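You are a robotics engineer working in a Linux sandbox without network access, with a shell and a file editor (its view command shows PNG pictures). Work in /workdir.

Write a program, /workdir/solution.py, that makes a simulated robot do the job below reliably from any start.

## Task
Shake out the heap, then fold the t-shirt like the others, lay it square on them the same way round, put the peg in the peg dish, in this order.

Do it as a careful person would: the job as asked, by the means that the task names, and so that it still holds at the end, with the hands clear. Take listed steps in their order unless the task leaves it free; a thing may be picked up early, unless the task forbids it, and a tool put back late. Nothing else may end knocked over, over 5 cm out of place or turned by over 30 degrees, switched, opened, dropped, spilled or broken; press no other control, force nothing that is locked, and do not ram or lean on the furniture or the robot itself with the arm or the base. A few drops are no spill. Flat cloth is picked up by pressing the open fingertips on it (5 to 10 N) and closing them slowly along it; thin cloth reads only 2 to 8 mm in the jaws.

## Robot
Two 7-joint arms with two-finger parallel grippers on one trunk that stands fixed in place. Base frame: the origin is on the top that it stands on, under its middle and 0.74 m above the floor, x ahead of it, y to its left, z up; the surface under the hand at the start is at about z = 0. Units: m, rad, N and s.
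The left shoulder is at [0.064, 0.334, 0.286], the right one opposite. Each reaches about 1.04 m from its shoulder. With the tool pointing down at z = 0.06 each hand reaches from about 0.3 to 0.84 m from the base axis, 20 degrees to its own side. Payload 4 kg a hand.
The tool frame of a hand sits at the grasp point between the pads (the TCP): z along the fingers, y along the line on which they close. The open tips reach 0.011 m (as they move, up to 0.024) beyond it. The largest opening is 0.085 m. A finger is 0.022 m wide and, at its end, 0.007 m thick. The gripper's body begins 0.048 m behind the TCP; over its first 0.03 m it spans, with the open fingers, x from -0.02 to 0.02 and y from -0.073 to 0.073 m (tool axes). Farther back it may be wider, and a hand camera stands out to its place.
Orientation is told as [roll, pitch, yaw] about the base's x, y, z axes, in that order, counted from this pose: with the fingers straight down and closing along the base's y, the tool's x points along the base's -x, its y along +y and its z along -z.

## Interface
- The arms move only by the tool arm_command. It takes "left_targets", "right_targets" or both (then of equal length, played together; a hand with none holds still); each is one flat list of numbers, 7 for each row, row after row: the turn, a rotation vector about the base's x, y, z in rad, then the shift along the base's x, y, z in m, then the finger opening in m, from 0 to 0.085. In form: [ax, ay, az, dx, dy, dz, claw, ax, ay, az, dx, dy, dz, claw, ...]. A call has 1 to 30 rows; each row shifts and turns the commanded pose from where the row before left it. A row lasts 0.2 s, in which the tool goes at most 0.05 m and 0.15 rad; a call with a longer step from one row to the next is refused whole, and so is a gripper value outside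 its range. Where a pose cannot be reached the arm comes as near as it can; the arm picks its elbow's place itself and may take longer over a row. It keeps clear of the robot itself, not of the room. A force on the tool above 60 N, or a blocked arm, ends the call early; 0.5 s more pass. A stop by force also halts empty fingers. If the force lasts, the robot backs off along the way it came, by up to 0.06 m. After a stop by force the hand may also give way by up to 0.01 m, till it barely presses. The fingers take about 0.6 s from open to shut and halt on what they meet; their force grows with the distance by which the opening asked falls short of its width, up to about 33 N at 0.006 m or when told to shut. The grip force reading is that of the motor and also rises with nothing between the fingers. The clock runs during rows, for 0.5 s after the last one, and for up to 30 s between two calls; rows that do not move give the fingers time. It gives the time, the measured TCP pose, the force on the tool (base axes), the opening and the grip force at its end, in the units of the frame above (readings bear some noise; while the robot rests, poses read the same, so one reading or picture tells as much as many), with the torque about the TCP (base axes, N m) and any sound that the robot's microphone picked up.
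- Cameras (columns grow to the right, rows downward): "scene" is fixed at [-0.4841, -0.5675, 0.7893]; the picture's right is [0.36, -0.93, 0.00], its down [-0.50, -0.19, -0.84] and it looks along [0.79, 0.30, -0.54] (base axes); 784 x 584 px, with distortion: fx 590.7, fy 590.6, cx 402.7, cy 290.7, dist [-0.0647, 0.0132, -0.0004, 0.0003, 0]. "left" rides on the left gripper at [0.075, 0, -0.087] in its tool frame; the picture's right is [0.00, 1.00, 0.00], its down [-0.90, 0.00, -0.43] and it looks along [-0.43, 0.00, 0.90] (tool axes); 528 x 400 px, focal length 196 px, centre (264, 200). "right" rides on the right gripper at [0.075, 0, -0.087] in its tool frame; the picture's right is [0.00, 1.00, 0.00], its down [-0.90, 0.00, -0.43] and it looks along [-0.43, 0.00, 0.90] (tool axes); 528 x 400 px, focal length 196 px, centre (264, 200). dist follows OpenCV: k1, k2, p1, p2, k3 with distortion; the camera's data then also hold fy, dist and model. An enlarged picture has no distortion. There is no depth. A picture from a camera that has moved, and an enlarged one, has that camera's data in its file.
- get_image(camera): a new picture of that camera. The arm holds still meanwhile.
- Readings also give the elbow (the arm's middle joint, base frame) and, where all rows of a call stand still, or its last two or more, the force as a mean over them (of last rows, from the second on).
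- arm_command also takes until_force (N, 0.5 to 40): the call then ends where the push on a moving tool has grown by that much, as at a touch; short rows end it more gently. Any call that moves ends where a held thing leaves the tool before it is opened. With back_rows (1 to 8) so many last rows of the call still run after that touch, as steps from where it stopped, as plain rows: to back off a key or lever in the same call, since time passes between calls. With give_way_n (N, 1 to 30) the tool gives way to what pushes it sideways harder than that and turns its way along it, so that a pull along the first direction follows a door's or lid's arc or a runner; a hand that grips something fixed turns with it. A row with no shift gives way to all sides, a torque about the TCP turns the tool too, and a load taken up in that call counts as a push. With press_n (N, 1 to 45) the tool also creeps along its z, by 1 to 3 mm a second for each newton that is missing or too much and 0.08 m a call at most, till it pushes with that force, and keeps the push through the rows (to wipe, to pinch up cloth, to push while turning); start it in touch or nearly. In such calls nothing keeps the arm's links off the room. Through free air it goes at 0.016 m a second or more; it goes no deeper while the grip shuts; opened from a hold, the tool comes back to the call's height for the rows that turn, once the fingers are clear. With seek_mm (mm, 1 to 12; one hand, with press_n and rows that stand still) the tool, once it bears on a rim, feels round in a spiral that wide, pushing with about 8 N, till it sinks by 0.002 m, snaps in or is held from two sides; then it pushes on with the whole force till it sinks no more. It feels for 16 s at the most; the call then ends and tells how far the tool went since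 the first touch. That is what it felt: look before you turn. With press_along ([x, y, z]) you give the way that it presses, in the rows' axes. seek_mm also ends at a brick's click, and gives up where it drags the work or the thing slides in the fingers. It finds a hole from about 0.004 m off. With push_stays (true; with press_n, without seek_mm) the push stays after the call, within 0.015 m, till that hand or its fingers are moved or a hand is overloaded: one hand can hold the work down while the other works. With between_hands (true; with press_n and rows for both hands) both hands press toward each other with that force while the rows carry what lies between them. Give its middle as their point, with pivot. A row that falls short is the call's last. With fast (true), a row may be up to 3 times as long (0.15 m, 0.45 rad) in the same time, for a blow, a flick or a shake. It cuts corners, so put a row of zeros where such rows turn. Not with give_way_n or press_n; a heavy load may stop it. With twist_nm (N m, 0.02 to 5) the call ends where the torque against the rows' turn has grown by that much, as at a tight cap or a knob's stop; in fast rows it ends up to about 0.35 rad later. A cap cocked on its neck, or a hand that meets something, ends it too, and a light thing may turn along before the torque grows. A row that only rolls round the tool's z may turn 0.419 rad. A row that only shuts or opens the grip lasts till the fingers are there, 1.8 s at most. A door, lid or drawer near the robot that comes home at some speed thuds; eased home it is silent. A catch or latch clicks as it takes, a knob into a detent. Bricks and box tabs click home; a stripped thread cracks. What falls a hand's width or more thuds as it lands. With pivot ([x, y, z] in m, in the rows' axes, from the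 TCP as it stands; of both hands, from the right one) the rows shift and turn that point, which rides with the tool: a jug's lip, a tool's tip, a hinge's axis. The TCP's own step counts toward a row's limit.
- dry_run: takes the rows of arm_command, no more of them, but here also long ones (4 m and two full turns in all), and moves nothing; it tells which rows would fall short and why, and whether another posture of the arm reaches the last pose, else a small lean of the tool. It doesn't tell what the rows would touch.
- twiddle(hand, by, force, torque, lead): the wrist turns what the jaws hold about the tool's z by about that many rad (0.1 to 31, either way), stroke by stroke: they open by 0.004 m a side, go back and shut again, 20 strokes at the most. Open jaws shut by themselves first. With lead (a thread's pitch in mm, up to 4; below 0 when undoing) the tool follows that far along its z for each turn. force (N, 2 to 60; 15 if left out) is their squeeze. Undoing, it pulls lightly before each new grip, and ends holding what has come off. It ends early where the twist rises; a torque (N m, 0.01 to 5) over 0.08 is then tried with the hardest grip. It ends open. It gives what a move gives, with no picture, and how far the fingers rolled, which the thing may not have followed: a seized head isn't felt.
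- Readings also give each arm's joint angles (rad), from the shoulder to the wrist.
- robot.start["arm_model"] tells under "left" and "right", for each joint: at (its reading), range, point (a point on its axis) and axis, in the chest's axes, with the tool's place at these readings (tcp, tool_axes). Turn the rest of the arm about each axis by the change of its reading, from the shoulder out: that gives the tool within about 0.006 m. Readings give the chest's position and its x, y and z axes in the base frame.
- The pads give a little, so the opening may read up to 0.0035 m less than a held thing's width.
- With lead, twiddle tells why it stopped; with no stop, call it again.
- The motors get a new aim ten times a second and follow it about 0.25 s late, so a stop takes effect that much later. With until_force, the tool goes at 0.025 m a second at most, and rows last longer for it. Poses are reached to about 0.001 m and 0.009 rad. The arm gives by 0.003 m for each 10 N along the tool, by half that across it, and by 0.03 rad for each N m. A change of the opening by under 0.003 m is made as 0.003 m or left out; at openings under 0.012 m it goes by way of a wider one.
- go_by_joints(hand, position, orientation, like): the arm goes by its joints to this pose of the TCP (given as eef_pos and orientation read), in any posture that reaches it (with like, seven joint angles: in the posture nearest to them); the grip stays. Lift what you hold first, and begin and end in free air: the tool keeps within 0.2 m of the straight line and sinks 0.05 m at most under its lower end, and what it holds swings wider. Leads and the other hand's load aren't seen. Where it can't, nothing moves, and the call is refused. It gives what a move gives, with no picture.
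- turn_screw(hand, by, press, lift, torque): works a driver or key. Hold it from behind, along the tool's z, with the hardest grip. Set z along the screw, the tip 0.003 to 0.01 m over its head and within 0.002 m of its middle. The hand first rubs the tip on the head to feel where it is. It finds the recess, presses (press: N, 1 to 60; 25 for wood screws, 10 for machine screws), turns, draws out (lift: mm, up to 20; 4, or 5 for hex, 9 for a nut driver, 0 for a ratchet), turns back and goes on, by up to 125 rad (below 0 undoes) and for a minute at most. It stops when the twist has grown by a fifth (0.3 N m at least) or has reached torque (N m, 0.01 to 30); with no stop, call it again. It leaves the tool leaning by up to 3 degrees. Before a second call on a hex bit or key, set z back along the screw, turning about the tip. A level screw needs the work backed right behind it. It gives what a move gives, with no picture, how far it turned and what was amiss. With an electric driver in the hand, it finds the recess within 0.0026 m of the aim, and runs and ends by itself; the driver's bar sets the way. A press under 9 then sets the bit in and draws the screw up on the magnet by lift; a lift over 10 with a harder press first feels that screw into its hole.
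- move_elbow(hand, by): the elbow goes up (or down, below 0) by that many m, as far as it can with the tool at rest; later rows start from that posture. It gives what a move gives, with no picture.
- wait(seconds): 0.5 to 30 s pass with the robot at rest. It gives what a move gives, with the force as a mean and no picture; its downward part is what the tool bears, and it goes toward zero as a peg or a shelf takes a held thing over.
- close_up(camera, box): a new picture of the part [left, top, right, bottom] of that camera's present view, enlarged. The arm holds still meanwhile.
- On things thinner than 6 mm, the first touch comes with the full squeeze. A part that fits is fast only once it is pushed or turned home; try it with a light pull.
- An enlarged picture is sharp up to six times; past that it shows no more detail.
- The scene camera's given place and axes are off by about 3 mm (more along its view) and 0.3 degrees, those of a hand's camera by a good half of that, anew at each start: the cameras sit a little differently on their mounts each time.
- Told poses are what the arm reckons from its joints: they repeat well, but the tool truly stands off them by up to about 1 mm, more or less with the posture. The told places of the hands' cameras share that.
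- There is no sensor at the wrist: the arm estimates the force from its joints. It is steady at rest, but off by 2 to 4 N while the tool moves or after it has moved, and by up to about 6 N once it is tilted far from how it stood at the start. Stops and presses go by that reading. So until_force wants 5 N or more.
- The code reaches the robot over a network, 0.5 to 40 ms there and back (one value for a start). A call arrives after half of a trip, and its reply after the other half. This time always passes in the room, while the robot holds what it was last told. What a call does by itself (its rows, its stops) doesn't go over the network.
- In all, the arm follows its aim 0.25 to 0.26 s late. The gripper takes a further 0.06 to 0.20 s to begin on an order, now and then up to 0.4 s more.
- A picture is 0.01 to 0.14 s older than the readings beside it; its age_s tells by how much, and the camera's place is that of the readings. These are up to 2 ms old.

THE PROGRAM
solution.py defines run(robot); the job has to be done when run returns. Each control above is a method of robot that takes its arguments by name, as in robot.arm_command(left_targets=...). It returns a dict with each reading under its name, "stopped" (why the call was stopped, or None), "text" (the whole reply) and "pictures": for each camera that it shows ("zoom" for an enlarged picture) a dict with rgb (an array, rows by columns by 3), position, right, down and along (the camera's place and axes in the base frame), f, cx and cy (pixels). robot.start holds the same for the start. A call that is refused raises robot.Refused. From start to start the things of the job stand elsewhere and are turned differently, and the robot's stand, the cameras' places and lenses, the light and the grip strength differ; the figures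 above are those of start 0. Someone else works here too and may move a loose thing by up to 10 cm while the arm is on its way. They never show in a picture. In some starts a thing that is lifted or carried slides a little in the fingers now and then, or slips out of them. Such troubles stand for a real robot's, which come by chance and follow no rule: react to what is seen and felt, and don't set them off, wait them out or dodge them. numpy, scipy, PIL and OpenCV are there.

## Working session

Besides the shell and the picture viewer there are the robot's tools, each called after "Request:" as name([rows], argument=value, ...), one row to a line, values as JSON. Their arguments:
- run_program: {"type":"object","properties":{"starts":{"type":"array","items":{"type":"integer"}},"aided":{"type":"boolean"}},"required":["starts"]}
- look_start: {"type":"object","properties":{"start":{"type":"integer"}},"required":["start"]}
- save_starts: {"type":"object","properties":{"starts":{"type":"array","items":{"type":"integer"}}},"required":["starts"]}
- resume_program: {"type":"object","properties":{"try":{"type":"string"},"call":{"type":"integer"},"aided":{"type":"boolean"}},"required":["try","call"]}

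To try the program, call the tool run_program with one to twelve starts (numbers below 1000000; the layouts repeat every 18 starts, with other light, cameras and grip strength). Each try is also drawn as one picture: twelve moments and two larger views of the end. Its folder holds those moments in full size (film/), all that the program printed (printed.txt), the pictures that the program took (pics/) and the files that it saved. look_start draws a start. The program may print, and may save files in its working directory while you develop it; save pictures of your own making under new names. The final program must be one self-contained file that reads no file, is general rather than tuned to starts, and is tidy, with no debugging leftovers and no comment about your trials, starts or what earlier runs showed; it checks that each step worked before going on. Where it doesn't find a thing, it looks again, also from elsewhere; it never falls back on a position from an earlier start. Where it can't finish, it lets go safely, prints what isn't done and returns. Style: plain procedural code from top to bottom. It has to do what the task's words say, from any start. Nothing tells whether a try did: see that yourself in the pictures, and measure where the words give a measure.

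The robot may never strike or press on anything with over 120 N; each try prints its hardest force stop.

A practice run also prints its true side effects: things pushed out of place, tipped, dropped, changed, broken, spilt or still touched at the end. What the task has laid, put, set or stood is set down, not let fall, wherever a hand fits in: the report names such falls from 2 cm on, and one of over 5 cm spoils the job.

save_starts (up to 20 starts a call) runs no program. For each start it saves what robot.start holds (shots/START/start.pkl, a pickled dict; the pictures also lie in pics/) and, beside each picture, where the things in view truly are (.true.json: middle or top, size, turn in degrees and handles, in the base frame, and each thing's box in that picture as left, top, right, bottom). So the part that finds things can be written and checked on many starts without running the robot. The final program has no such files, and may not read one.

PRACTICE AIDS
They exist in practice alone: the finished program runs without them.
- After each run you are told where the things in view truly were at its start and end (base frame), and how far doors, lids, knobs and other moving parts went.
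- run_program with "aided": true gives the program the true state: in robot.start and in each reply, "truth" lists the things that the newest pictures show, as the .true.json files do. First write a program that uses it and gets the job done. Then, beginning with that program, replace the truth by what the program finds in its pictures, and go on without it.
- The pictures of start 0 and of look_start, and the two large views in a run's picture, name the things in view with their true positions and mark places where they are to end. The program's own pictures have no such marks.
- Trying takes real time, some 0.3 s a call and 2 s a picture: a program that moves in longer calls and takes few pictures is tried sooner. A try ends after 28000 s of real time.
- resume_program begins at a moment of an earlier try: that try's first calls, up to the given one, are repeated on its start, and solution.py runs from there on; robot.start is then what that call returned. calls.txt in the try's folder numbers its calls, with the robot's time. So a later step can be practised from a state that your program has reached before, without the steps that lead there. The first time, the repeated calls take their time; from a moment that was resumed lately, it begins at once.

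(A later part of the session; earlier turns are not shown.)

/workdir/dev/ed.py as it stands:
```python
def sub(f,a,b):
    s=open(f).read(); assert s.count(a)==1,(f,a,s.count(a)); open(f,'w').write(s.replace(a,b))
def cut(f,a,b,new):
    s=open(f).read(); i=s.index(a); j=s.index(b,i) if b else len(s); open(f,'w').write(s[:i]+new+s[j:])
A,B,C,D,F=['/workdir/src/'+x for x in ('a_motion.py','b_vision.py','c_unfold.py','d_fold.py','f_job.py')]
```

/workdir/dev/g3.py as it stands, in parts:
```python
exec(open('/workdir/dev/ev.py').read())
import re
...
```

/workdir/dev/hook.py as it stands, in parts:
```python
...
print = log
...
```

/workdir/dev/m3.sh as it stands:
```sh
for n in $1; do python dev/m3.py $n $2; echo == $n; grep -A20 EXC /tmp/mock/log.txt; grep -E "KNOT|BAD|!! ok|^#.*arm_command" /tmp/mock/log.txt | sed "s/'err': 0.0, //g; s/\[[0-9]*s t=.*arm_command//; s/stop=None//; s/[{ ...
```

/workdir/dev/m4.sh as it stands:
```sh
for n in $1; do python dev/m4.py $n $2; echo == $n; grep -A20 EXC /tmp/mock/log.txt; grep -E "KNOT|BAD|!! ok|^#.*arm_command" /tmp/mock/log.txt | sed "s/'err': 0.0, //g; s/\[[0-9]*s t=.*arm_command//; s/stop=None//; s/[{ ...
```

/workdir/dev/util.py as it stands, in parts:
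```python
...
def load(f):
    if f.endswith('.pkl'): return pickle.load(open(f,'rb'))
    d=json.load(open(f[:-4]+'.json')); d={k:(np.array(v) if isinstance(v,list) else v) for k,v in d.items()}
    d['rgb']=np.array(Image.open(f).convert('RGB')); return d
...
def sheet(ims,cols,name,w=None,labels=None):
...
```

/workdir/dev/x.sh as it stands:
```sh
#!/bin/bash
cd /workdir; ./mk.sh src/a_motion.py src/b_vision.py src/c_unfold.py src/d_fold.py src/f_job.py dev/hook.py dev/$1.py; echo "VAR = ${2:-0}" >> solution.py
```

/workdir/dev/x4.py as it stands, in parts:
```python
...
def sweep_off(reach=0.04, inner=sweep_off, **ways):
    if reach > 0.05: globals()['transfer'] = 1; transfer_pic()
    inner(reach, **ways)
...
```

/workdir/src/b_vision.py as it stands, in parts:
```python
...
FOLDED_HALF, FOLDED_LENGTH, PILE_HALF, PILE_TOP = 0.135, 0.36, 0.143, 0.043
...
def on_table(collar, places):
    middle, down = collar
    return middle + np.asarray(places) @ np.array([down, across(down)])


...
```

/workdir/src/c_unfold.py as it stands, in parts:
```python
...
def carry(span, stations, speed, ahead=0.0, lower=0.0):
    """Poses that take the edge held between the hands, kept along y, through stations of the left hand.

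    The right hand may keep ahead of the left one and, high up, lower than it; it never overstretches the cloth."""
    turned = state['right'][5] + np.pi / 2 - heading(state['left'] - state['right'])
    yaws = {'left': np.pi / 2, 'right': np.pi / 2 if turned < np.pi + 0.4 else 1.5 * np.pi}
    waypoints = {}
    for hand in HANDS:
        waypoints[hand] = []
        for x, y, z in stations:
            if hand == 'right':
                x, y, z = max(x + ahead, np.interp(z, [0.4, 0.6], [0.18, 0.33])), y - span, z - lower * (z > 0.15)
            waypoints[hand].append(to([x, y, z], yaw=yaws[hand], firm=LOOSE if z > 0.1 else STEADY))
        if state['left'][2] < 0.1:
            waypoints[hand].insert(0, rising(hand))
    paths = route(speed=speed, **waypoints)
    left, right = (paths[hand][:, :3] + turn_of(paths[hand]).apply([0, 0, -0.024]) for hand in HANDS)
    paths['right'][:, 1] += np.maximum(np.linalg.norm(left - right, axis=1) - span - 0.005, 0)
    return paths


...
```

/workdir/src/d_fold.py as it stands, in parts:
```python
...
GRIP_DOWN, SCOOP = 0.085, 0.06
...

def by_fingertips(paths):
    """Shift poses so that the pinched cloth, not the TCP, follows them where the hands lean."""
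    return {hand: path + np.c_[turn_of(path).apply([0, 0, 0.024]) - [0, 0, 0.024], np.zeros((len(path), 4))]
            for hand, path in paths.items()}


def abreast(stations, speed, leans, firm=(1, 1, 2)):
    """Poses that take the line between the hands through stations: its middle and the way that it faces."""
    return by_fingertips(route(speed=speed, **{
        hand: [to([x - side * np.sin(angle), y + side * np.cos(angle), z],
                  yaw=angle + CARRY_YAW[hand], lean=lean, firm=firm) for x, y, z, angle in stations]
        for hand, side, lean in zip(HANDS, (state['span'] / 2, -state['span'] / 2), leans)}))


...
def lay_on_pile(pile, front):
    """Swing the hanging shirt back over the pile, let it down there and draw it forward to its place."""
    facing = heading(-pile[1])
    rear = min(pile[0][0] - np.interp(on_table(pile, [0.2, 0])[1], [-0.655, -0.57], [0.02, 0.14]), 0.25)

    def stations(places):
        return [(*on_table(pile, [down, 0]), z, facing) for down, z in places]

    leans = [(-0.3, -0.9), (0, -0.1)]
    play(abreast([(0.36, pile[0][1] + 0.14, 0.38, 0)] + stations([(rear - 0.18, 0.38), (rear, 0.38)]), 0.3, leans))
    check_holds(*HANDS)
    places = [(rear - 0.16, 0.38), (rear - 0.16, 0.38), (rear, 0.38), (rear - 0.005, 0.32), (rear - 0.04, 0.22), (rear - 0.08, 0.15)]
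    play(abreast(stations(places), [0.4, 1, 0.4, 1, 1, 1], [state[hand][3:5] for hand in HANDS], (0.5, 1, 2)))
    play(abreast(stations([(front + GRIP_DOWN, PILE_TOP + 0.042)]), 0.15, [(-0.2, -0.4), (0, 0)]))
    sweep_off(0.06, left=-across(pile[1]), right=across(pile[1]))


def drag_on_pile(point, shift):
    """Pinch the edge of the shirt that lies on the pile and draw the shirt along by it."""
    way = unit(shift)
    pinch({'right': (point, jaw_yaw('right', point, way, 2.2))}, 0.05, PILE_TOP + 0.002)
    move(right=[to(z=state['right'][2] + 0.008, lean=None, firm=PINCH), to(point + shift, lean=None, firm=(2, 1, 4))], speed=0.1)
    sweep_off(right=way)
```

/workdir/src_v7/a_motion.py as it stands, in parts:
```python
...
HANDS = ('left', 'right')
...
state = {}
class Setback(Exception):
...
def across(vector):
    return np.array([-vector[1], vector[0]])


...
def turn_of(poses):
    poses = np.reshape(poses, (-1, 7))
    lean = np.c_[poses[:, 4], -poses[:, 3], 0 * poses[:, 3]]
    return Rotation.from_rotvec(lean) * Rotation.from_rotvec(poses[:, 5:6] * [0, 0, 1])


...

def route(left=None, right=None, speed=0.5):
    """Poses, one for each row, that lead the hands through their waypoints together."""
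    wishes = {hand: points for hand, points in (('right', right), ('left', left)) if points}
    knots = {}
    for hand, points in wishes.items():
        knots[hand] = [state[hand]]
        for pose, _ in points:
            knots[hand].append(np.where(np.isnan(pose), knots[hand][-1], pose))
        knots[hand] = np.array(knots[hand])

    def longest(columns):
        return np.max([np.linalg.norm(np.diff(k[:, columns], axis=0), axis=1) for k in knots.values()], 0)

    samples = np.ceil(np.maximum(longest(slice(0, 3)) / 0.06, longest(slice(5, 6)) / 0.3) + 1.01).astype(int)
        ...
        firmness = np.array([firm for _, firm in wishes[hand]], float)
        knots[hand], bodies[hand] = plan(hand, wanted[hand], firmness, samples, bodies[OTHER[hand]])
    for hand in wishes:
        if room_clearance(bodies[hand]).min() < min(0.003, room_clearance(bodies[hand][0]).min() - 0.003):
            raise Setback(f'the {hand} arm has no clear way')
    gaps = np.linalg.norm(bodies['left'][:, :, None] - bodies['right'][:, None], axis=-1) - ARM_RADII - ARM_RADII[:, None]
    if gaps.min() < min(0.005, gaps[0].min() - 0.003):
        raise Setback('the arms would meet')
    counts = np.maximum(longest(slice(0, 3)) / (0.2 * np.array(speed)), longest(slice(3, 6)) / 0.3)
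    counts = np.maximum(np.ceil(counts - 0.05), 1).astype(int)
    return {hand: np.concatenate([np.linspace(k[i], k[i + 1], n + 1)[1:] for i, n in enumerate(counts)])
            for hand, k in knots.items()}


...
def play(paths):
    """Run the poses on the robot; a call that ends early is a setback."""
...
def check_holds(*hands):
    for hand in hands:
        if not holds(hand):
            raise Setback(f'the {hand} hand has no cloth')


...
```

```bash
cd /workdir && cat > dev/g4.py <<'P'
import sys; sys.path.insert(0,'/workdir/dev'); from chain import *
np.set_printoptions(precision=3,suppress=True,linewidth=200)
D,Bn=[g.ravel() for g in np.meshgrid([0.7,1.5,3],[500,3000])]
def rows_of(pl,counts):
    pts=[(0,0.38)]+pl; r=[np.array(pts[0])]
    for a,b,n in zip(pts,pts[1:],counts): r+=list(np.linspace(a,b,n+1)[1:])
    r=np.array(r); return np.c_[-r[:,0],r[:,1]-0.024]
def test(name,pl,counts):
    r=rows_of(pl,counts); out=[]
    for tau in (0.07,0.11):
        p=sim(np.repeat(r[None],len(D),0),D,Bn,tau,0.6); out.append(-p[:,-1,0])
    print(name,*out,'curl',np.round((p[:,-1,0]-p[:,:,0].min(1)).max(),3))
base=[(-0.16,.38),(-0.16,.38),(0,.38),(-0.005,.32),(-0.04,.22),(-0.08,.15)]
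test('base',base,[2,1,2,1,1,1]); test('9a',base,[2,1,2,2,1,1]); test('9b',base,[2,1,2,1,2,1]); test('9c',base,[3,1,2,1,1,1])
for A in (0.2,0.24):
  for z in (0.38,0.35):
    for tail in ([(0,z),(-0.005,z-0.07),(-0.03,.19),(-0.07,.13)],[(0,z-0.03),(0,z-0.14),(-0.02,.16),(-0.06,.12)],[(0,z-0.06),(0,.2),(-0.01,.14),(-0.05,.11)]):
        test(f'{A} {z} {tail[0][1]:.2f} {tail[1][1]:.2f}',[(-A,z),(-A,z)]+tail,[2,1,2,1,1,1])
P
time python dev/g4.py; python - <<'P'
import sys; sys.path.insert(0,'/workdir/dev'); from util import *
import pickle
p=pickle.load(open('/workdir/shots/0/start.pkl','rb'))
ims=[]
for R,q in (('031_start90','q069'),('032_start90','q069'),('030_start99','q090')):
    c=load(glob.glob(f'/workdir/runs/{R}/pics/*scene.png')[0]); c['rgb']=np.array(Image.open(glob.glob(f'/workdir/runs/{R}/{q}*')[0]))
    ims.append(top(c,0.055,(-0.2,0.35),(-0.9,-0.4),0.001))
sheet(ims,3,'/workdir/v/a.png')
P
```

```text
base [0.123 0.128 0.012 0.123 0.125 0.005] [ 0.114  0.075 -0.013  0.113  0.069 -0.016] curl 0.094
9a [0.059 0.081 0.084 0.067 0.087 0.083] [0.065 0.08  0.059 0.076 0.085 0.058] curl 0.0
9b [0.084 0.102 0.014 0.089 0.103 0.006] [ 0.088  0.082 -0.011  0.094  0.074 -0.016] curl 0.079
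9c [ 0.12   0.069  0.003  0.117  0.064 -0.003] [ 0.083  0.033 -0.018  0.078  0.032 -0.028] curl 0.098
0.2 0.38 0.38 0.31 [ 0.157  0.157  0.015  0.158  0.157 -0.007] [ 0.143  0.095 -0.018  0.142  0.085 -0.03 ] curl 0.098
0.2 0.38 0.35 0.24 [ 0.064  0.011 -0.056  0.041 -0.007 -0.069] [ 0.015 -0.029 -0.079 -0.006 -0.043 -0.087] curl 0.139
0.2 0.38 0.32 0.20 [ 0.007 -0.041 -0.095 -0.017 -0.055 -0.1  ] [-0.035 -0.072 -0.114 -0.055 -0.083 -0.121] curl 0.166
0.2 0.35 0.35 0.28 [ 0.097  0.033 -0.033  0.057  0.006 -0.048] [ 0.041 -0.005 -0.062  0.005 -0.03  -0.074] curl 0.132
0.2 0.35 0.32 0.21 [ 0.003 -0.041 -0.094 -0.016 -0.057 -0.105] [-0.038 -0.075 -0.119 -0.056 -0.088 -0.129] curl 0.162
0.2 0.35 0.29 0.20 [-0.046 -0.078 -0.122 -0.059 -0.09  -0.131] [-0.077 -0.107 -0.146 -0.09  -0.117 -0.155] curl 0.181
0.24 0.38 0.38 0.31 [0.16  0.164 0.029 0.162 0.163 0.01 ] [ 0.146  0.143 -0.011  0.145  0.144 -0.027] curl 0.098
0.24 0.38 0.35 0.24 [ 0.105  0.031 -0.05   0.077  0.01  -0.057] [ 0.045 -0.012 -0.076  0.014 -0.032 -0.086] curl 0.138
0.24 0.38 0.32 0.20 [ 0.037 -0.025 -0.095  0.013 -0.038 -0.097] [-0.018 -0.064 -0.115 -0.034 -0.075 -0.121] curl 0.166
0.24 0.35 0.35 0.28 [ 0.153  0.068 -0.021  0.13   0.035 -0.033] [ 0.065  0.013 -0.054  0.034 -0.013 -0.068] curl 0.126
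0.24 0.35 0.32 0.21 [ 0.031 -0.023 -0.088  0.01  -0.04  -0.097] [-0.022 -0.064 -0.116 -0.037 -0.077 -0.125] curl 0.16
0.24 0.35 0.29 0.20 [-0.019 -0.062 -0.113 -0.032 -0.07  -0.121] [-0.061 -0.096 -0.142 -0.072 -0.106 -0.149] curl 0.177
real	0m7.878s
user	0m7.828s
sys	0m0.027s
```

View /workdir/v/a.png

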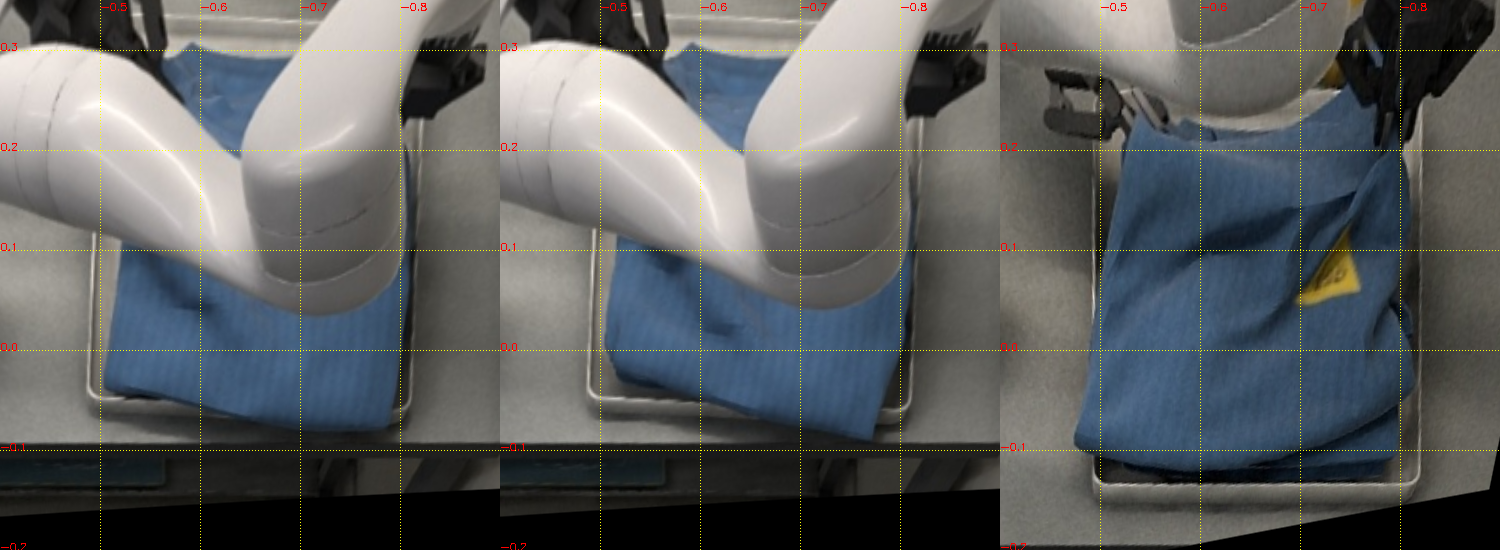

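```bash
cd /workdir && cat > dev/g5.py <<'P'
import sys; sys.path.insert(0,'/workdir/dev'); from chain import *
import itertools
np.set_printoptions(precision=3,suppress=True,linewidth=200)
models=[(d,b,dz) for d in (0.4,1.2) for b in (1500,) for dz in (-0.02,0,0.02)]
c=[]
for A,z,d0,d1,d2,f in itertools.product((0.16,0.2,0.24),(0.38,0.40,0.42),(0,0.02),(0.06,0.1,0.14),(0.1,0.14),(0,0.02)):
    r=[(0,z),(-A/2,z),(-A,z),(-A,z),(-A/2,z),(0,z-d0),(-0.003,z-d0-d1),(-0.01-f,max(z-d0-d1-d2,0.14)),(-0.06,0.13)]
    c.append(((A,z,d0,d1,d2,f),np.array(r)))
c.append(('base',np.array([(0,.38),(-.08,.38),(-.16,.38),(-.16,.38),(-.08,.38),(0,.38),(-.005,.32),(-.04,.22),(-.08,.15)])))
R=np.array([np.c_[-r[:,0],r[:,1]-0.024+dz] for _,r in c for d,b,dz in models]); D=np.array([m[0] for _ in c for m in models]); Bn=np.array([m[1] for _ in c for m in models],float)
res=np.concatenate([-sim(R,D,Bn,tau,0.5)[:,-1,0].reshape(len(c),-1) for tau in (0.06,0.1)],1)
for A in (0.16,0.2,0.24):
  for z in (0.38,0.4,0.42):
    for i in [i for i in np.argsort(-res.min(1)-0.3*res.mean(1)) if c[i][0][:2]==(A,z)][:2]: print(c[i][0],res[i])
print('base',res[-1])
P
time python dev/g5.py
```

```text
(0.16, 0.38, 0, 0.06, 0.14, 0) [0.187 0.176 0.162 0.055 0.162 0.157 0.084 0.153 0.142 0.01  0.125 0.128]
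(0.16, 0.38, 0, 0.06, 0.14, 0.02) [0.176 0.162 0.144 0.052 0.158 0.147 0.076 0.144 0.128 0.011 0.11  0.124]
(0.16, 0.4, 0, 0.06, 0.14, 0) [0.177 0.164 0.147 0.162 0.158 0.148 0.154 0.144 0.129 0.125 0.128 0.125]
(0.16, 0.4, 0, 0.06, 0.14, 0.02) [0.164 0.148 0.129 0.158 0.149 0.135 0.146 0.132 0.114 0.11  0.125 0.118]
(0.16, 0.42, 0, 0.06, 0.14, 0) [0.166 0.151 0.132 0.158 0.149 0.138 0.146 0.132 0.115 0.128 0.126 0.118]
(0.16, 0.42, 0.02, 0.06, 0.14, 0) [0.177 0.163 0.147 0.161 0.157 0.149 0.153 0.144 0.129 0.109 0.127 0.125]
(0.2, 0.38, 0, 0.06, 0.14, 0) [0.198 0.181 0.165 0.101 0.182 0.17  0.177 0.164 0.144 0.035 0.153 0.146]
(0.2, 0.38, 0, 0.06, 0.14, 0.02) [0.183 0.165 0.147 0.095 0.168 0.152 0.167 0.15  0.13  0.036 0.147 0.137]
(0.2, 0.4, 0, 0.06, 0.14, 0) [0.183 0.169 0.15  0.183 0.172 0.156 0.167 0.149 0.13  0.154 0.148 0.137]
(0.2, 0.4, 0, 0.06, 0.14, 0.02) [0.169 0.152 0.131 0.17  0.157 0.14  0.154 0.136 0.117 0.149 0.14  0.126]
(0.2, 0.42, 0, 0.1, 0.14, 0) [0.192 0.179 0.161 0.186 0.179 0.166 0.173 0.158 0.142 0.151 0.15  0.144]
(0.2, 0.42, 0.02, 0.06, 0.14, 0) [0.186 0.172 0.153 0.182 0.171 0.157 0.167 0.15  0.13  0.153 0.148 0.138]
(0.24, 0.38, 0, 0.06, 0.14, 0) [0.2   0.186 0.165 0.194 0.189 0.172 0.184 0.166 0.147 0.059 0.167 0.153]
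(0.24, 0.38, 0, 0.06, 0.1, 0) [0.177 0.158 0.142 0.175 0.166 0.149 0.164 0.146 0.125 0.064 0.152 0.136]
(0.24, 0.4, 0, 0.1, 0.14, 0) [0.208 0.195 0.178 0.207 0.197 0.184 0.192 0.177 0.157 0.175 0.169 0.161]
(0.24, 0.4, 0, 0.1, 0.14, 0.02) [0.193 0.178 0.161 0.196 0.182 0.167 0.181 0.164 0.144 0.172 0.162 0.149]
(0.24, 0.42, 0.02, 0.1, 0.14, 0) [0.209 0.197 0.179 0.205 0.197 0.185 0.191 0.177 0.158 0.174 0.169 0.161]
(0.24, 0.42, 0, 0.1, 0.14, 0) [0.196 0.182 0.167 0.198 0.186 0.171 0.18  0.162 0.143 0.17  0.164 0.151]
base [0.14  0.12  0.097 0.057 0.13  0.111 0.127 0.115 0.092 0.012 0.111 0.103]
real	0m13.101s
user	0m12.720s
sys	0m0.086s
```

```bash
cd /workdir && python - <<'P'
exec(open('dev/ed.py').read())
cut(D,"    rear = min(pile[0][0]","\n\n    def stations","    rear = min(pile[0][0] - np.interp(on_table(pile, [0.2, 0])[1], [-0.655, -0.57], [0.02, 0.14]), 0.225)")
cut(D,"    play(abreast([(0.36, pile[0][1]","\n\ndef drag_on_pile","""    play(abreast([(0.36, pile[0][1] + 0.14, 0.39, 0)] + stations([(rear - 0.18, 0.41), (rear, 0.41)]), 0.3, leans))
    check_holds(*HANDS)
    swing = [(0.22, 0.41), (0.22, 0.41), (0, 0.41), (0.003, 0.315), (0.01, 0.18), (0.06, 0.13)]
    leans = [state[hand][3:5] for hand in HANDS]
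    play(abreast(stations([(rear - ahead, z) for ahead, z in swing]), [0.55, 1, 0.55, 1, 1, 1], leans, (0.5, 1, 2)))
    play(abreast(stations([(front + GRIP_DOWN, PILE_TOP + 0.042)]), 0.15, [(-0.2, -0.4), (0, 0)]))
    sweep_off(0.06, left=-across(pile[1]), right=0.45 * across(pile[1]))
""")
sub(A,"longest(slice(3, 6)) / 0.3)\n    counts = np.maximum(np.ceil","longest(slice(3, 6)) / np.interp(speed, [0.7, 1], [0.3, 0.41]))\n    counts = np.maximum(np.ceil")
P
DO=T bash dev/m4.sh "0 1 2 3 5 6 8 17 9 10 12 14 16" xxx "BAD|==|EXC|Error|lay_on_pile rows" | grep -v -E "rows=(10|11|12|4|5|3) " | cut -c1-170
```

```text
== 0
#11 attempt>lay_on_pile rows=8 !! ok dt=2.3 arm=0.186 post=0.116 left room 0.066, j6 0.445, lim 0.293, right room 0.093, j6 1.515, lim 0.149
== 1
#12 attempt>lay_on_pile rows=8 !! ok dt=2.3 arm=0.160 post=0.089 left room 0.141, j6 0.784, lim 0.737, right room 0.074, j6 1.484, lim 0.139
== 2
#11 attempt>lay_on_pile rows=8 !! ok dt=2.2 arm=0.174 post=0.101 left room 0.129, j6 0.735, lim 0.662, right room 0.082, j6 1.517, lim 0.146
== 3
#11 attempt>lay_on_pile rows=8 !! ok dt=2.3 arm=0.192 post=0.128 left room 0.065, j6 0.304, lim 0.181, right room 0.082, j6 1.511, lim 0.149
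== 5
#11 attempt>lay_on_pile rows=8 !! ok dt=2.2 arm=0.163 post=0.091 left room 0.137, j6 0.806, lim 0.774, right room 0.108, j6 1.521, lim 0.144
== 6
#11 attempt>lay_on_pile rows=8 !! ok dt=2.3 arm=0.161 post=0.090 left room 0.156, j6 0.8, lim 0.602, right room 0.07, j6 1.481, lim 0.14
== 8
#11 attempt>lay_on_pile rows=8 !! ok dt=2.3 arm=0.152 post=0.091 left room 0.149, j6 0.793, lim 0.751, right room 0.088, j6 1.488, lim 0.138
== 17
#12 attempt>lay_on_pile rows=9 !! ok dt=2.3 arm=0.143 post=0.097 left room 0.041, j6 0.882, lim 0.646, right room 0.138, j6 1.483, lim 0.317
== 9
#12 attempt>lay_on_pile rows=8 !! ok dt=2.2 arm=0.150 post=0.101 left room 0.034, j6 0.914, lim 0.476, right room 0.129, j6 1.453, lim 0.334
== 10
#12 attempt>lay_on_pile rows=8 !! ok dt=2.2 arm=0.150 post=0.101 left room 0.028, j6 0.899, lim 0.362, right room 0.125, j6 1.462, lim 0.32
== 12
#12 attempt>lay_on_pile rows=9 !! ok dt=2.4 arm=0.157 post=0.090 left room 0.035, j6 0.88, lim 0.308, right room 0.126, j6 1.466, lim 0.272
== 14
#12 attempt>lay_on_pile rows=8 !! ok dt=2.3 arm=0.163 post=0.100 left room 0.068, j6 0.858, lim 0.296, right room 0.112, j6 1.538, lim 0.147
== 16
#11 attempt>lay_on_pile rows=8 !! ok dt=2.2 arm=0.154 post=0.104 left room 0.029, j6 0.914, lim 0.229, right room 0.114, j6 1.467, lim 0.307
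```

```bash
cd /workdir && DO=T bash dev/m4.sh "12 17 0" "lay_on_pile" "KNOT|==" | cut -c1-110 | awk '/==/{n=0;print;next}{n++; if(n>6&&n<19)print}'; grep -n "dt" dev/mock.py | cut -c1-220
```

```text
== 12
KNOT r [ 0.25 -0.75 0.41 0.3 -0.23 3.12] [-2.14 0.81 -1.97 1.45 0.9 1.57 0.38]
KNOT r [ 0.25 -0.75 0.41 0.3 -0.24 3.12] [-2.15 0.81 -1.97 1.46 0.9 1.56 0.37]
KNOT r [ 0.04 -0.74 0.41 0.21 -0.27 3.1 ] [-2.62 0.94 -2.19 1.51 0.93 1.76 0.68]
KNOT r [ 0.04 -0.74 0.32 0.24 -0.17 3.11] [-2.6 1.08 -2.08 1.67 0.97 1.66 0.64]
KNOT r [ 0.05 -0.74 0.18 0.24 -0.07 3.11] [-2.54 1.28 -1.87 1.83 1.12 1.54 0.58]
KNOT r [ 0.1 -0.74 0.13 0.27 0.01 3.11] [-2.43 1.36 -1.78 1.84 1.16 1.48 0.51]
KNOT l [ 0.26 -0.55 0.41 -0.58 -1.24 -0.02] [ 1.04 1.11 -0.15 0.47 -1.18 0.91 2.58]
KNOT l [ 0.26 -0.55 0.41 -0.58 -1.25 -0.02] [ 1.04 1.12 -0.16 0.47 -1.19 0.91 2.58]
KNOT l [ 0.04 -0.54 0.41 -0.78 -0.95 -0.04] [ 1.29 1.01 -0.09 0.57 -1.08 0.96 2.25]
KNOT l [ 0.04 -0.54 0.32 -0.84 -0.83 -0.01] [ 1.28 1.16 -0.09 0.48 -1.08 1.06 2.22]
KNOT l [ 0.05 -0.54 0.18 -0.82 -0.75 -0.01] [ 1.27 1.32 -0.1 0.48 -1.07 1.03 2.33]
KNOT l [ 0.1 -0.55 0.13 -0.69 -0.76 -0.03] [ 1.25 1.36 -0.05 0.48 -1.04 0.98 2.4 ]
== 17
KNOT r [ 0.25 -0.73 0.41 0.36 -0.33 3.29] [-2.21 0.87 -2.14 1.62 1.01 1.53 0.4 ]
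KNOT r [ 0.25 -0.73 0.41 0.36 -0.34 3.29] [-2.22 0.87 -2.14 1.64 1.02 1.52 0.39]
KNOT r [ 0.03 -0.76 0.41 0.29 -0.45 3.26] [-2.64 1.07 -2.34 1.65 1.1 1.68 0.76]
KNOT r [ 0.04 -0.76 0.32 0.31 -0.35 3.28] [-2.62 1.22 -2.23 1.8 1.14 1.62 0.72]
KNOT r [ 0.04 -0.76 0.18 0.29 -0.24 3.27] [-2.58 1.41 -2.02 1.95 1.3 1.54 0.68]
KNOT r [ 0.09 -0.75 0.13 0.34 -0.16 3.28] [-2.48 1.49 -1.92 1.98 1.34 1.48 0.6 ]
KNOT l [ 0.23 -0.53 0.41 -0.65 -1.12 0.14] [ 1.07 1.07 -0.1 0.48 -1.15 1.01 2.27]
KNOT l [ 0.23 -0.53 0.41 -0.65 -1.12 0.14] [ 1.07 1.08 -0.1 0.47 -1.15 1.02 2.27]
KNOT l [ 0.01 -0.56 0.41 -0.8 -0.97 0.13] [ 1.35 1.06 -0.07 0.48 -1.1 0.93 2.04]
KNOT l [ 0.01 -0.56 0.32 -0.83 -0.87 0.15] [ 1.34 1.17 -0.08 0.47 -1.1 0.98 2.06]
KNOT l [ 0.02 -0.56 0.18 -0.83 -0.8 0.16] [ 1.32 1.35 -0.1 0.46 -1.12 0.96 2.17]
KNOT l [ 0.07 -0.56 0.13 -0.74 -0.78 0.14] [ 1.28 1.39 -0.07 0.47 -1.09 0.95 2.25]
== 0
KNOT r [ 0.34 -0.77 0.41 0.07 -0.21 3.1 ] [-1.61 0.75 -1.61 1.1 1. 1.79 0.35]
KNOT r [ 0.34 -0.77 0.41 0.06 -0.22 3.1 ] [-1.61 0.75 -1.61 1.11 1.01 1.78 0.35]
KNOT r [ 0.12 -0.76 0.41 -0.09 -0.15 3.08] [-2.15 0.72 -1.79 1.32 0.93 1.89 0.58]
KNOT r [ 0.12 -0.76 0.32 -0.05 -0.04 3.09] [-2.16 0.87 -1.73 1.48 0.94 1.77 0.51]
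KNOT r [ 0.13 -0.76 0.18 -0.05 0.05 3.09] [-2.1 1.07 -1.58 1.64 1.04 1.61 0.41]
KNOT r [ 0.18 -0.76 0.13 -0.03 0.07 3.09] [-1.99 1.15 -1.51 1.64 1.1 1.54 0.33]
KNOT l [ 0.35 -0.57 0.41 -0.2 -1.35 -0.04] [ 0.94 1.16 -0.65 0.45 -0.5 0.56 2.6 ]
KNOT l [ 0.35 -0.57 0.41 -0.21 -1.36 -0.04] [ 0.94 1.17 -0.67 0.44 -0.51 0.57 2.61]
KNOT l [ 0.13 -0.56 0.41 -0.53 -1.09 -0.06] [ 1.13 1.02 -0.55 0.6 -0.49 0.7 2.24]
KNOT l [ 0.13 -0.56 0.32 -0.55 -0.96 -0.04] [ 1.14 1.14 -0.52 0.54 -0.47 0.79 2.21]
KNOT l [ 0.14 -0.56 0.18 -0.47 -0.83 -0.05] [ 1.18 1.27 -0.45 0.53 -0.41 0.76 2.23]
KNOT l [ 0.19 -0.57 0.13 -0.39 -0.83 -0.05] [ 1.16 1.36 -0.42 0.44 -0.38 0.77 2.27]
13:            r[h+'_grip_width']=max(s.g[h],0.003); r[h+'_wrist_force']=[0,0,0]; r[h+'_finger_force']=0
22:            dt=0.2
29:                dt=max(dt,abs(s.q[h]-q0).max()/1.2)
32:            s.t+=dt; post=min(post,(np.linalg.norm(s.G['arm_spheres']('left',s.q['left'][None],np.array([s.g['left']]))[0,4:,None]-s.G['POSTS'],axis=-1)-s.G['ARM_RADII'][4:,None]).min())
36:        r[('BAD ' if bad else 'ok ')+f'dt={s.t-t0:.1f} arm={arm:.3f} post={post:.3f}']={h:{k:round(float(v),3) for k,v in I.items()} for h,I in info.items()}
```

```bash
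cd /workdir && python - <<'P'
exec(open('dev/ed.py').read())
cut(D,"def by_fingertips","def abreast","")
sub(D,"return by_fingertips(route(speed=speed, **{","return route(speed=speed, by_tips=True, **{")
sub(D,"leans)}))","leans)})")
sub(A,'''def route(left=None, right=None, speed=0.5):
    """Poses, one for each row, that lead the hands through their waypoints together."""''','''def lean_shift(poses):
    """How far leaning hands have to stand off for their shut fingertips to be where those of upright hands would be."""
    return np.pad(turn_of(poses).apply([0, 0, 0.024]) - [0, 0, 0.024], ((0, 0), (0, 4)))


def route(left=None, right=None, speed=0.5, by_tips=False):
    """Poses, one for each row, that lead the hands, or else their fingertips, through their waypoints together."""''')
sub(A,"knots[hand] = [state[hand]]","knots[hand] = [state[hand] - by_tips * lean_shift(state[hand])[0]]")
sub(A,'''    return {hand: np.concatenate([np.linspace(k[i], k[i + 1], n + 1)[1:] for i, n in enumerate(counts)])
            for hand, k in knots.items()}
''','''    paths = {hand: np.concatenate([np.linspace(k[i], k[i + 1], n + 1)[1:] for i, n in enumerate(counts)])
             for hand, k in knots.items()}
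    return {hand: path + by_tips * lean_shift(path) for hand, path in paths.items()}
''')
sub(C,"(paths[hand][:, :3] + turn_of(paths[hand]).apply([0, 0, -0.024]) for hand in HANDS)","((paths[hand] - lean_shift(paths[hand]))[:, :3] for hand in HANDS)")
sub(D,"[(0.36, pile[0][1] + 0.14, 0.39, 0)] + stations([(rear - 0.18, 0.41), (rear, 0.41)])","[(0.36, pile[0][1] + 0.14, 0.38, 0)] + stations([(rear - 0.18, 0.38), (rear, 0.4)])")
sub(D,"[(0.22, 0.41), (0.22, 0.41), (0, 0.41), (0.003, 0.315), (0.01, 0.18), (0.06, 0.13)]","[(0.21, 0.375), (0.21, 0.375), (0, 0.405), (0.003, 0.31), (0.01, 0.18), (0.06, 0.13)]")
sub(D,"[0.55, 1, 0.55, 1, 1, 1]","[0.6, 1, 0.6, 1, 1, 1]")
P
cat > dev/g6.py <<'P'
import sys; sys.path.insert(0,'/workdir/dev'); from chain import *
np.set_printoptions(precision=3,suppress=True,linewidth=200)
models=[(d,b,dz) for d in (0.4,1.2) for b in (1500,) for dz in (-0.02,0,0.02)]
c=[]
for A,zf,z,z1,z2 in ((.22,.41,.41,.315,.18),(.21,.375,.405,.31,.18),(.21,.375,.405,.33,.19),(.21,.385,.40,.32,.18),(.2,.36,.41,.33,.19)):
    c.append(((A,zf,z,z1,z2),np.array([(0,.4),(-A/2,(zf+.4)/2),(-A,zf),(-A,zf),(-A/2,(zf+z)/2),(0,z),(-0.003,z1),(-0.01,z2),(-0.06,0.13)])))
R=np.array([np.c_[-r[:,0],r[:,1]-0.024+dz] for _,r in c for d,b,dz in models]); D=np.array([m[0] for _ in c for m in models]); Bn=np.array([m[1] for _ in c for m in models],float)
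res=np.concatenate([-sim(R,D,Bn,tau,0.5)[:,-1,0].reshape(len(c),-1) for tau in (0.06,0.1)],1)
for i in range(len(c)): print(c[i][0],res[i])
P
python dev/g6.py; DO=T bash dev/m4.sh "0 1 3 8 17 9 10 12 14 16" xxx "BAD|==|EXC|Error|lay_on_pile rows" | grep -v -E "rows=(10|11|12|4|5|3) " | cut -c1-170 | paste - -
```

```text
(0.22, 0.41, 0.41, 0.315, 0.18) [0.196 0.182 0.163 0.194 0.183 0.169 0.178 0.163 0.143 0.164 0.158 0.149]
(0.21, 0.375, 0.405, 0.31, 0.18) [0.195 0.18  0.163 0.189 0.181 0.168 0.177 0.163 0.143 0.148 0.154 0.146]
(0.21, 0.375, 0.405, 0.33, 0.19) [0.19  0.175 0.158 0.188 0.177 0.163 0.172 0.155 0.136 0.159 0.153 0.143]
(0.21, 0.385, 0.4, 0.32, 0.18) [0.196 0.181 0.165 0.191 0.182 0.168 0.177 0.163 0.143 0.159 0.155 0.147]
(0.2, 0.36, 0.41, 0.33, 0.19) [0.184 0.174 0.154 0.164 0.175 0.161 0.162 0.154 0.136 0.05  0.149 0.14 ]
== 0	#11 attempt>lay_on_pile rows=8 !! ok dt=2.3 arm=0.186 post=0.116 left room 0.059, j6 0.507, lim 0.273, right room 0.09, j6 1.529, lim 0.149
== 1	#12 attempt>lay_on_pile rows=8 !! ok dt=2.3 arm=0.160 post=0.088 left room 0.143, j6 0.794, lim 0.758, right room 0.071, j6 1.495, lim 0.14
== 3	#11 attempt>lay_on_pile rows=8 !! ok dt=2.2 arm=0.194 post=0.129 left room 0.066, j6 0.364, lim 0.2, right room 0.08, j6 1.524, lim 0.149
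== 8	#11 attempt>lay_on_pile rows=8 !! ok dt=2.3 arm=0.152 post=0.092 left room 0.149, j6 0.774, lim 0.757, right room 0.086, j6 1.496, lim 0.139
== 17	#12 attempt>lay_on_pile rows=8 !! ok dt=2.1 arm=0.145 post=0.097 left room 0.032, j6 0.901, lim 0.62, right room 0.139, j6 1.472, lim 0.355
== 9	#12 attempt>lay_on_pile rows=8 !! ok dt=2.1 arm=0.149 post=0.101 left room 0.034, j6 0.925, lim 0.502, right room 0.13, j6 1.442, lim 0.359
== 10	#12 attempt>lay_on_pile rows=8 !! ok dt=2.2 arm=0.150 post=0.101 left room 0.027, j6 0.912, lim 0.378, right room 0.126, j6 1.452, lim 0.345
== 12	#12 attempt>lay_on_pile rows=8 !! ok dt=2.2 arm=0.156 post=0.089 left room 0.029, j6 0.915, lim 0.295, right room 0.131, j6 1.44, lim 0.315
== 14	#12 attempt>lay_on_pile rows=8 !! ok dt=2.2 arm=0.167 post=0.094 left room 0.06, j6 0.888, lim 0.295, right room 0.114, j6 1.457, lim 0.273
== 16	#11 attempt>lay_on_pile rows=8 !! ok dt=2.2 arm=0.154 post=0.103 left room 0.031, j6 0.932, lim 0.27, right room 0.115, j6 1.459, lim 0.331
```

```bash
cd /workdir && cp -r src src_v8 && wc -l src/* && bash dev/x.sh x4 && cat dev/x4.py && bash dev/m3.sh "0 1 9" xxx "BAD|==|Error" 2>&1 | tail -8
```

```text
  302 src/a_motion.py
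  334 src/b_vision.py
  237 src/c_unfold.py
  103 src/d_fold.py
  226 src/f_job.py
 1202 total
CASES = {90: ('030_start90', 42, (np.array([0.333, -0.667]), np.array([-1, 0.02])), 0.353),
         99: ('030_start99', 61, (np.array([0.259, -0.65]), np.array([-1, -0.008])), 0.358)}
def peek(pile):
    p = view_tray(); m = stack_mask(p, PILE_TOP + 0.01); d, s = on_shirt(pile, outline_of(m)).T
    logo = find_logo(p, PILE_TOP + 0.022, m)
    log('PLACED', np.array([d.min(), d.max(), s.min(), s.max()]), logo is not None and on_shirt(pile, logo))
    enlarge('right', p, on_table(pile, [[-0.08, -0.18], [-0.08, 0.18], [0.4, -0.18], [0.4, 0.18]]))
def sweep_off(reach=0.04, inner=sweep_off, **ways):
    if reach > 0.05: globals()['transfer'] = 1; transfer_pic()
    inner(reach, **ways)
def transfer_pic(): main_pic = photograph('right'); cv2.imwrite(f"q{DEV['n']:03d}_hand.jpg", cv2.copyMakeBorder(cv2.resize(main_pic['rgb'][..., ::-1], (574, 434)), 150, 0, 210, 0, 0))
def main(robot):
    global FLAW
    FLAW = 0.05
    folder, n, pile, pile_length = CASES[START]
    restore(robot, folder, n); DEV['snap'] = 'lift_folded>call|lay_on_pile>call'
    for k in range(3):
        folded = advance()
        if folded: break
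    else: return
    lift_folded(*folded[:2]); lay_on_pile(pile, (pile_length - folded[2]) / 2); peek(pile)
== 0
== 1
== 9
```

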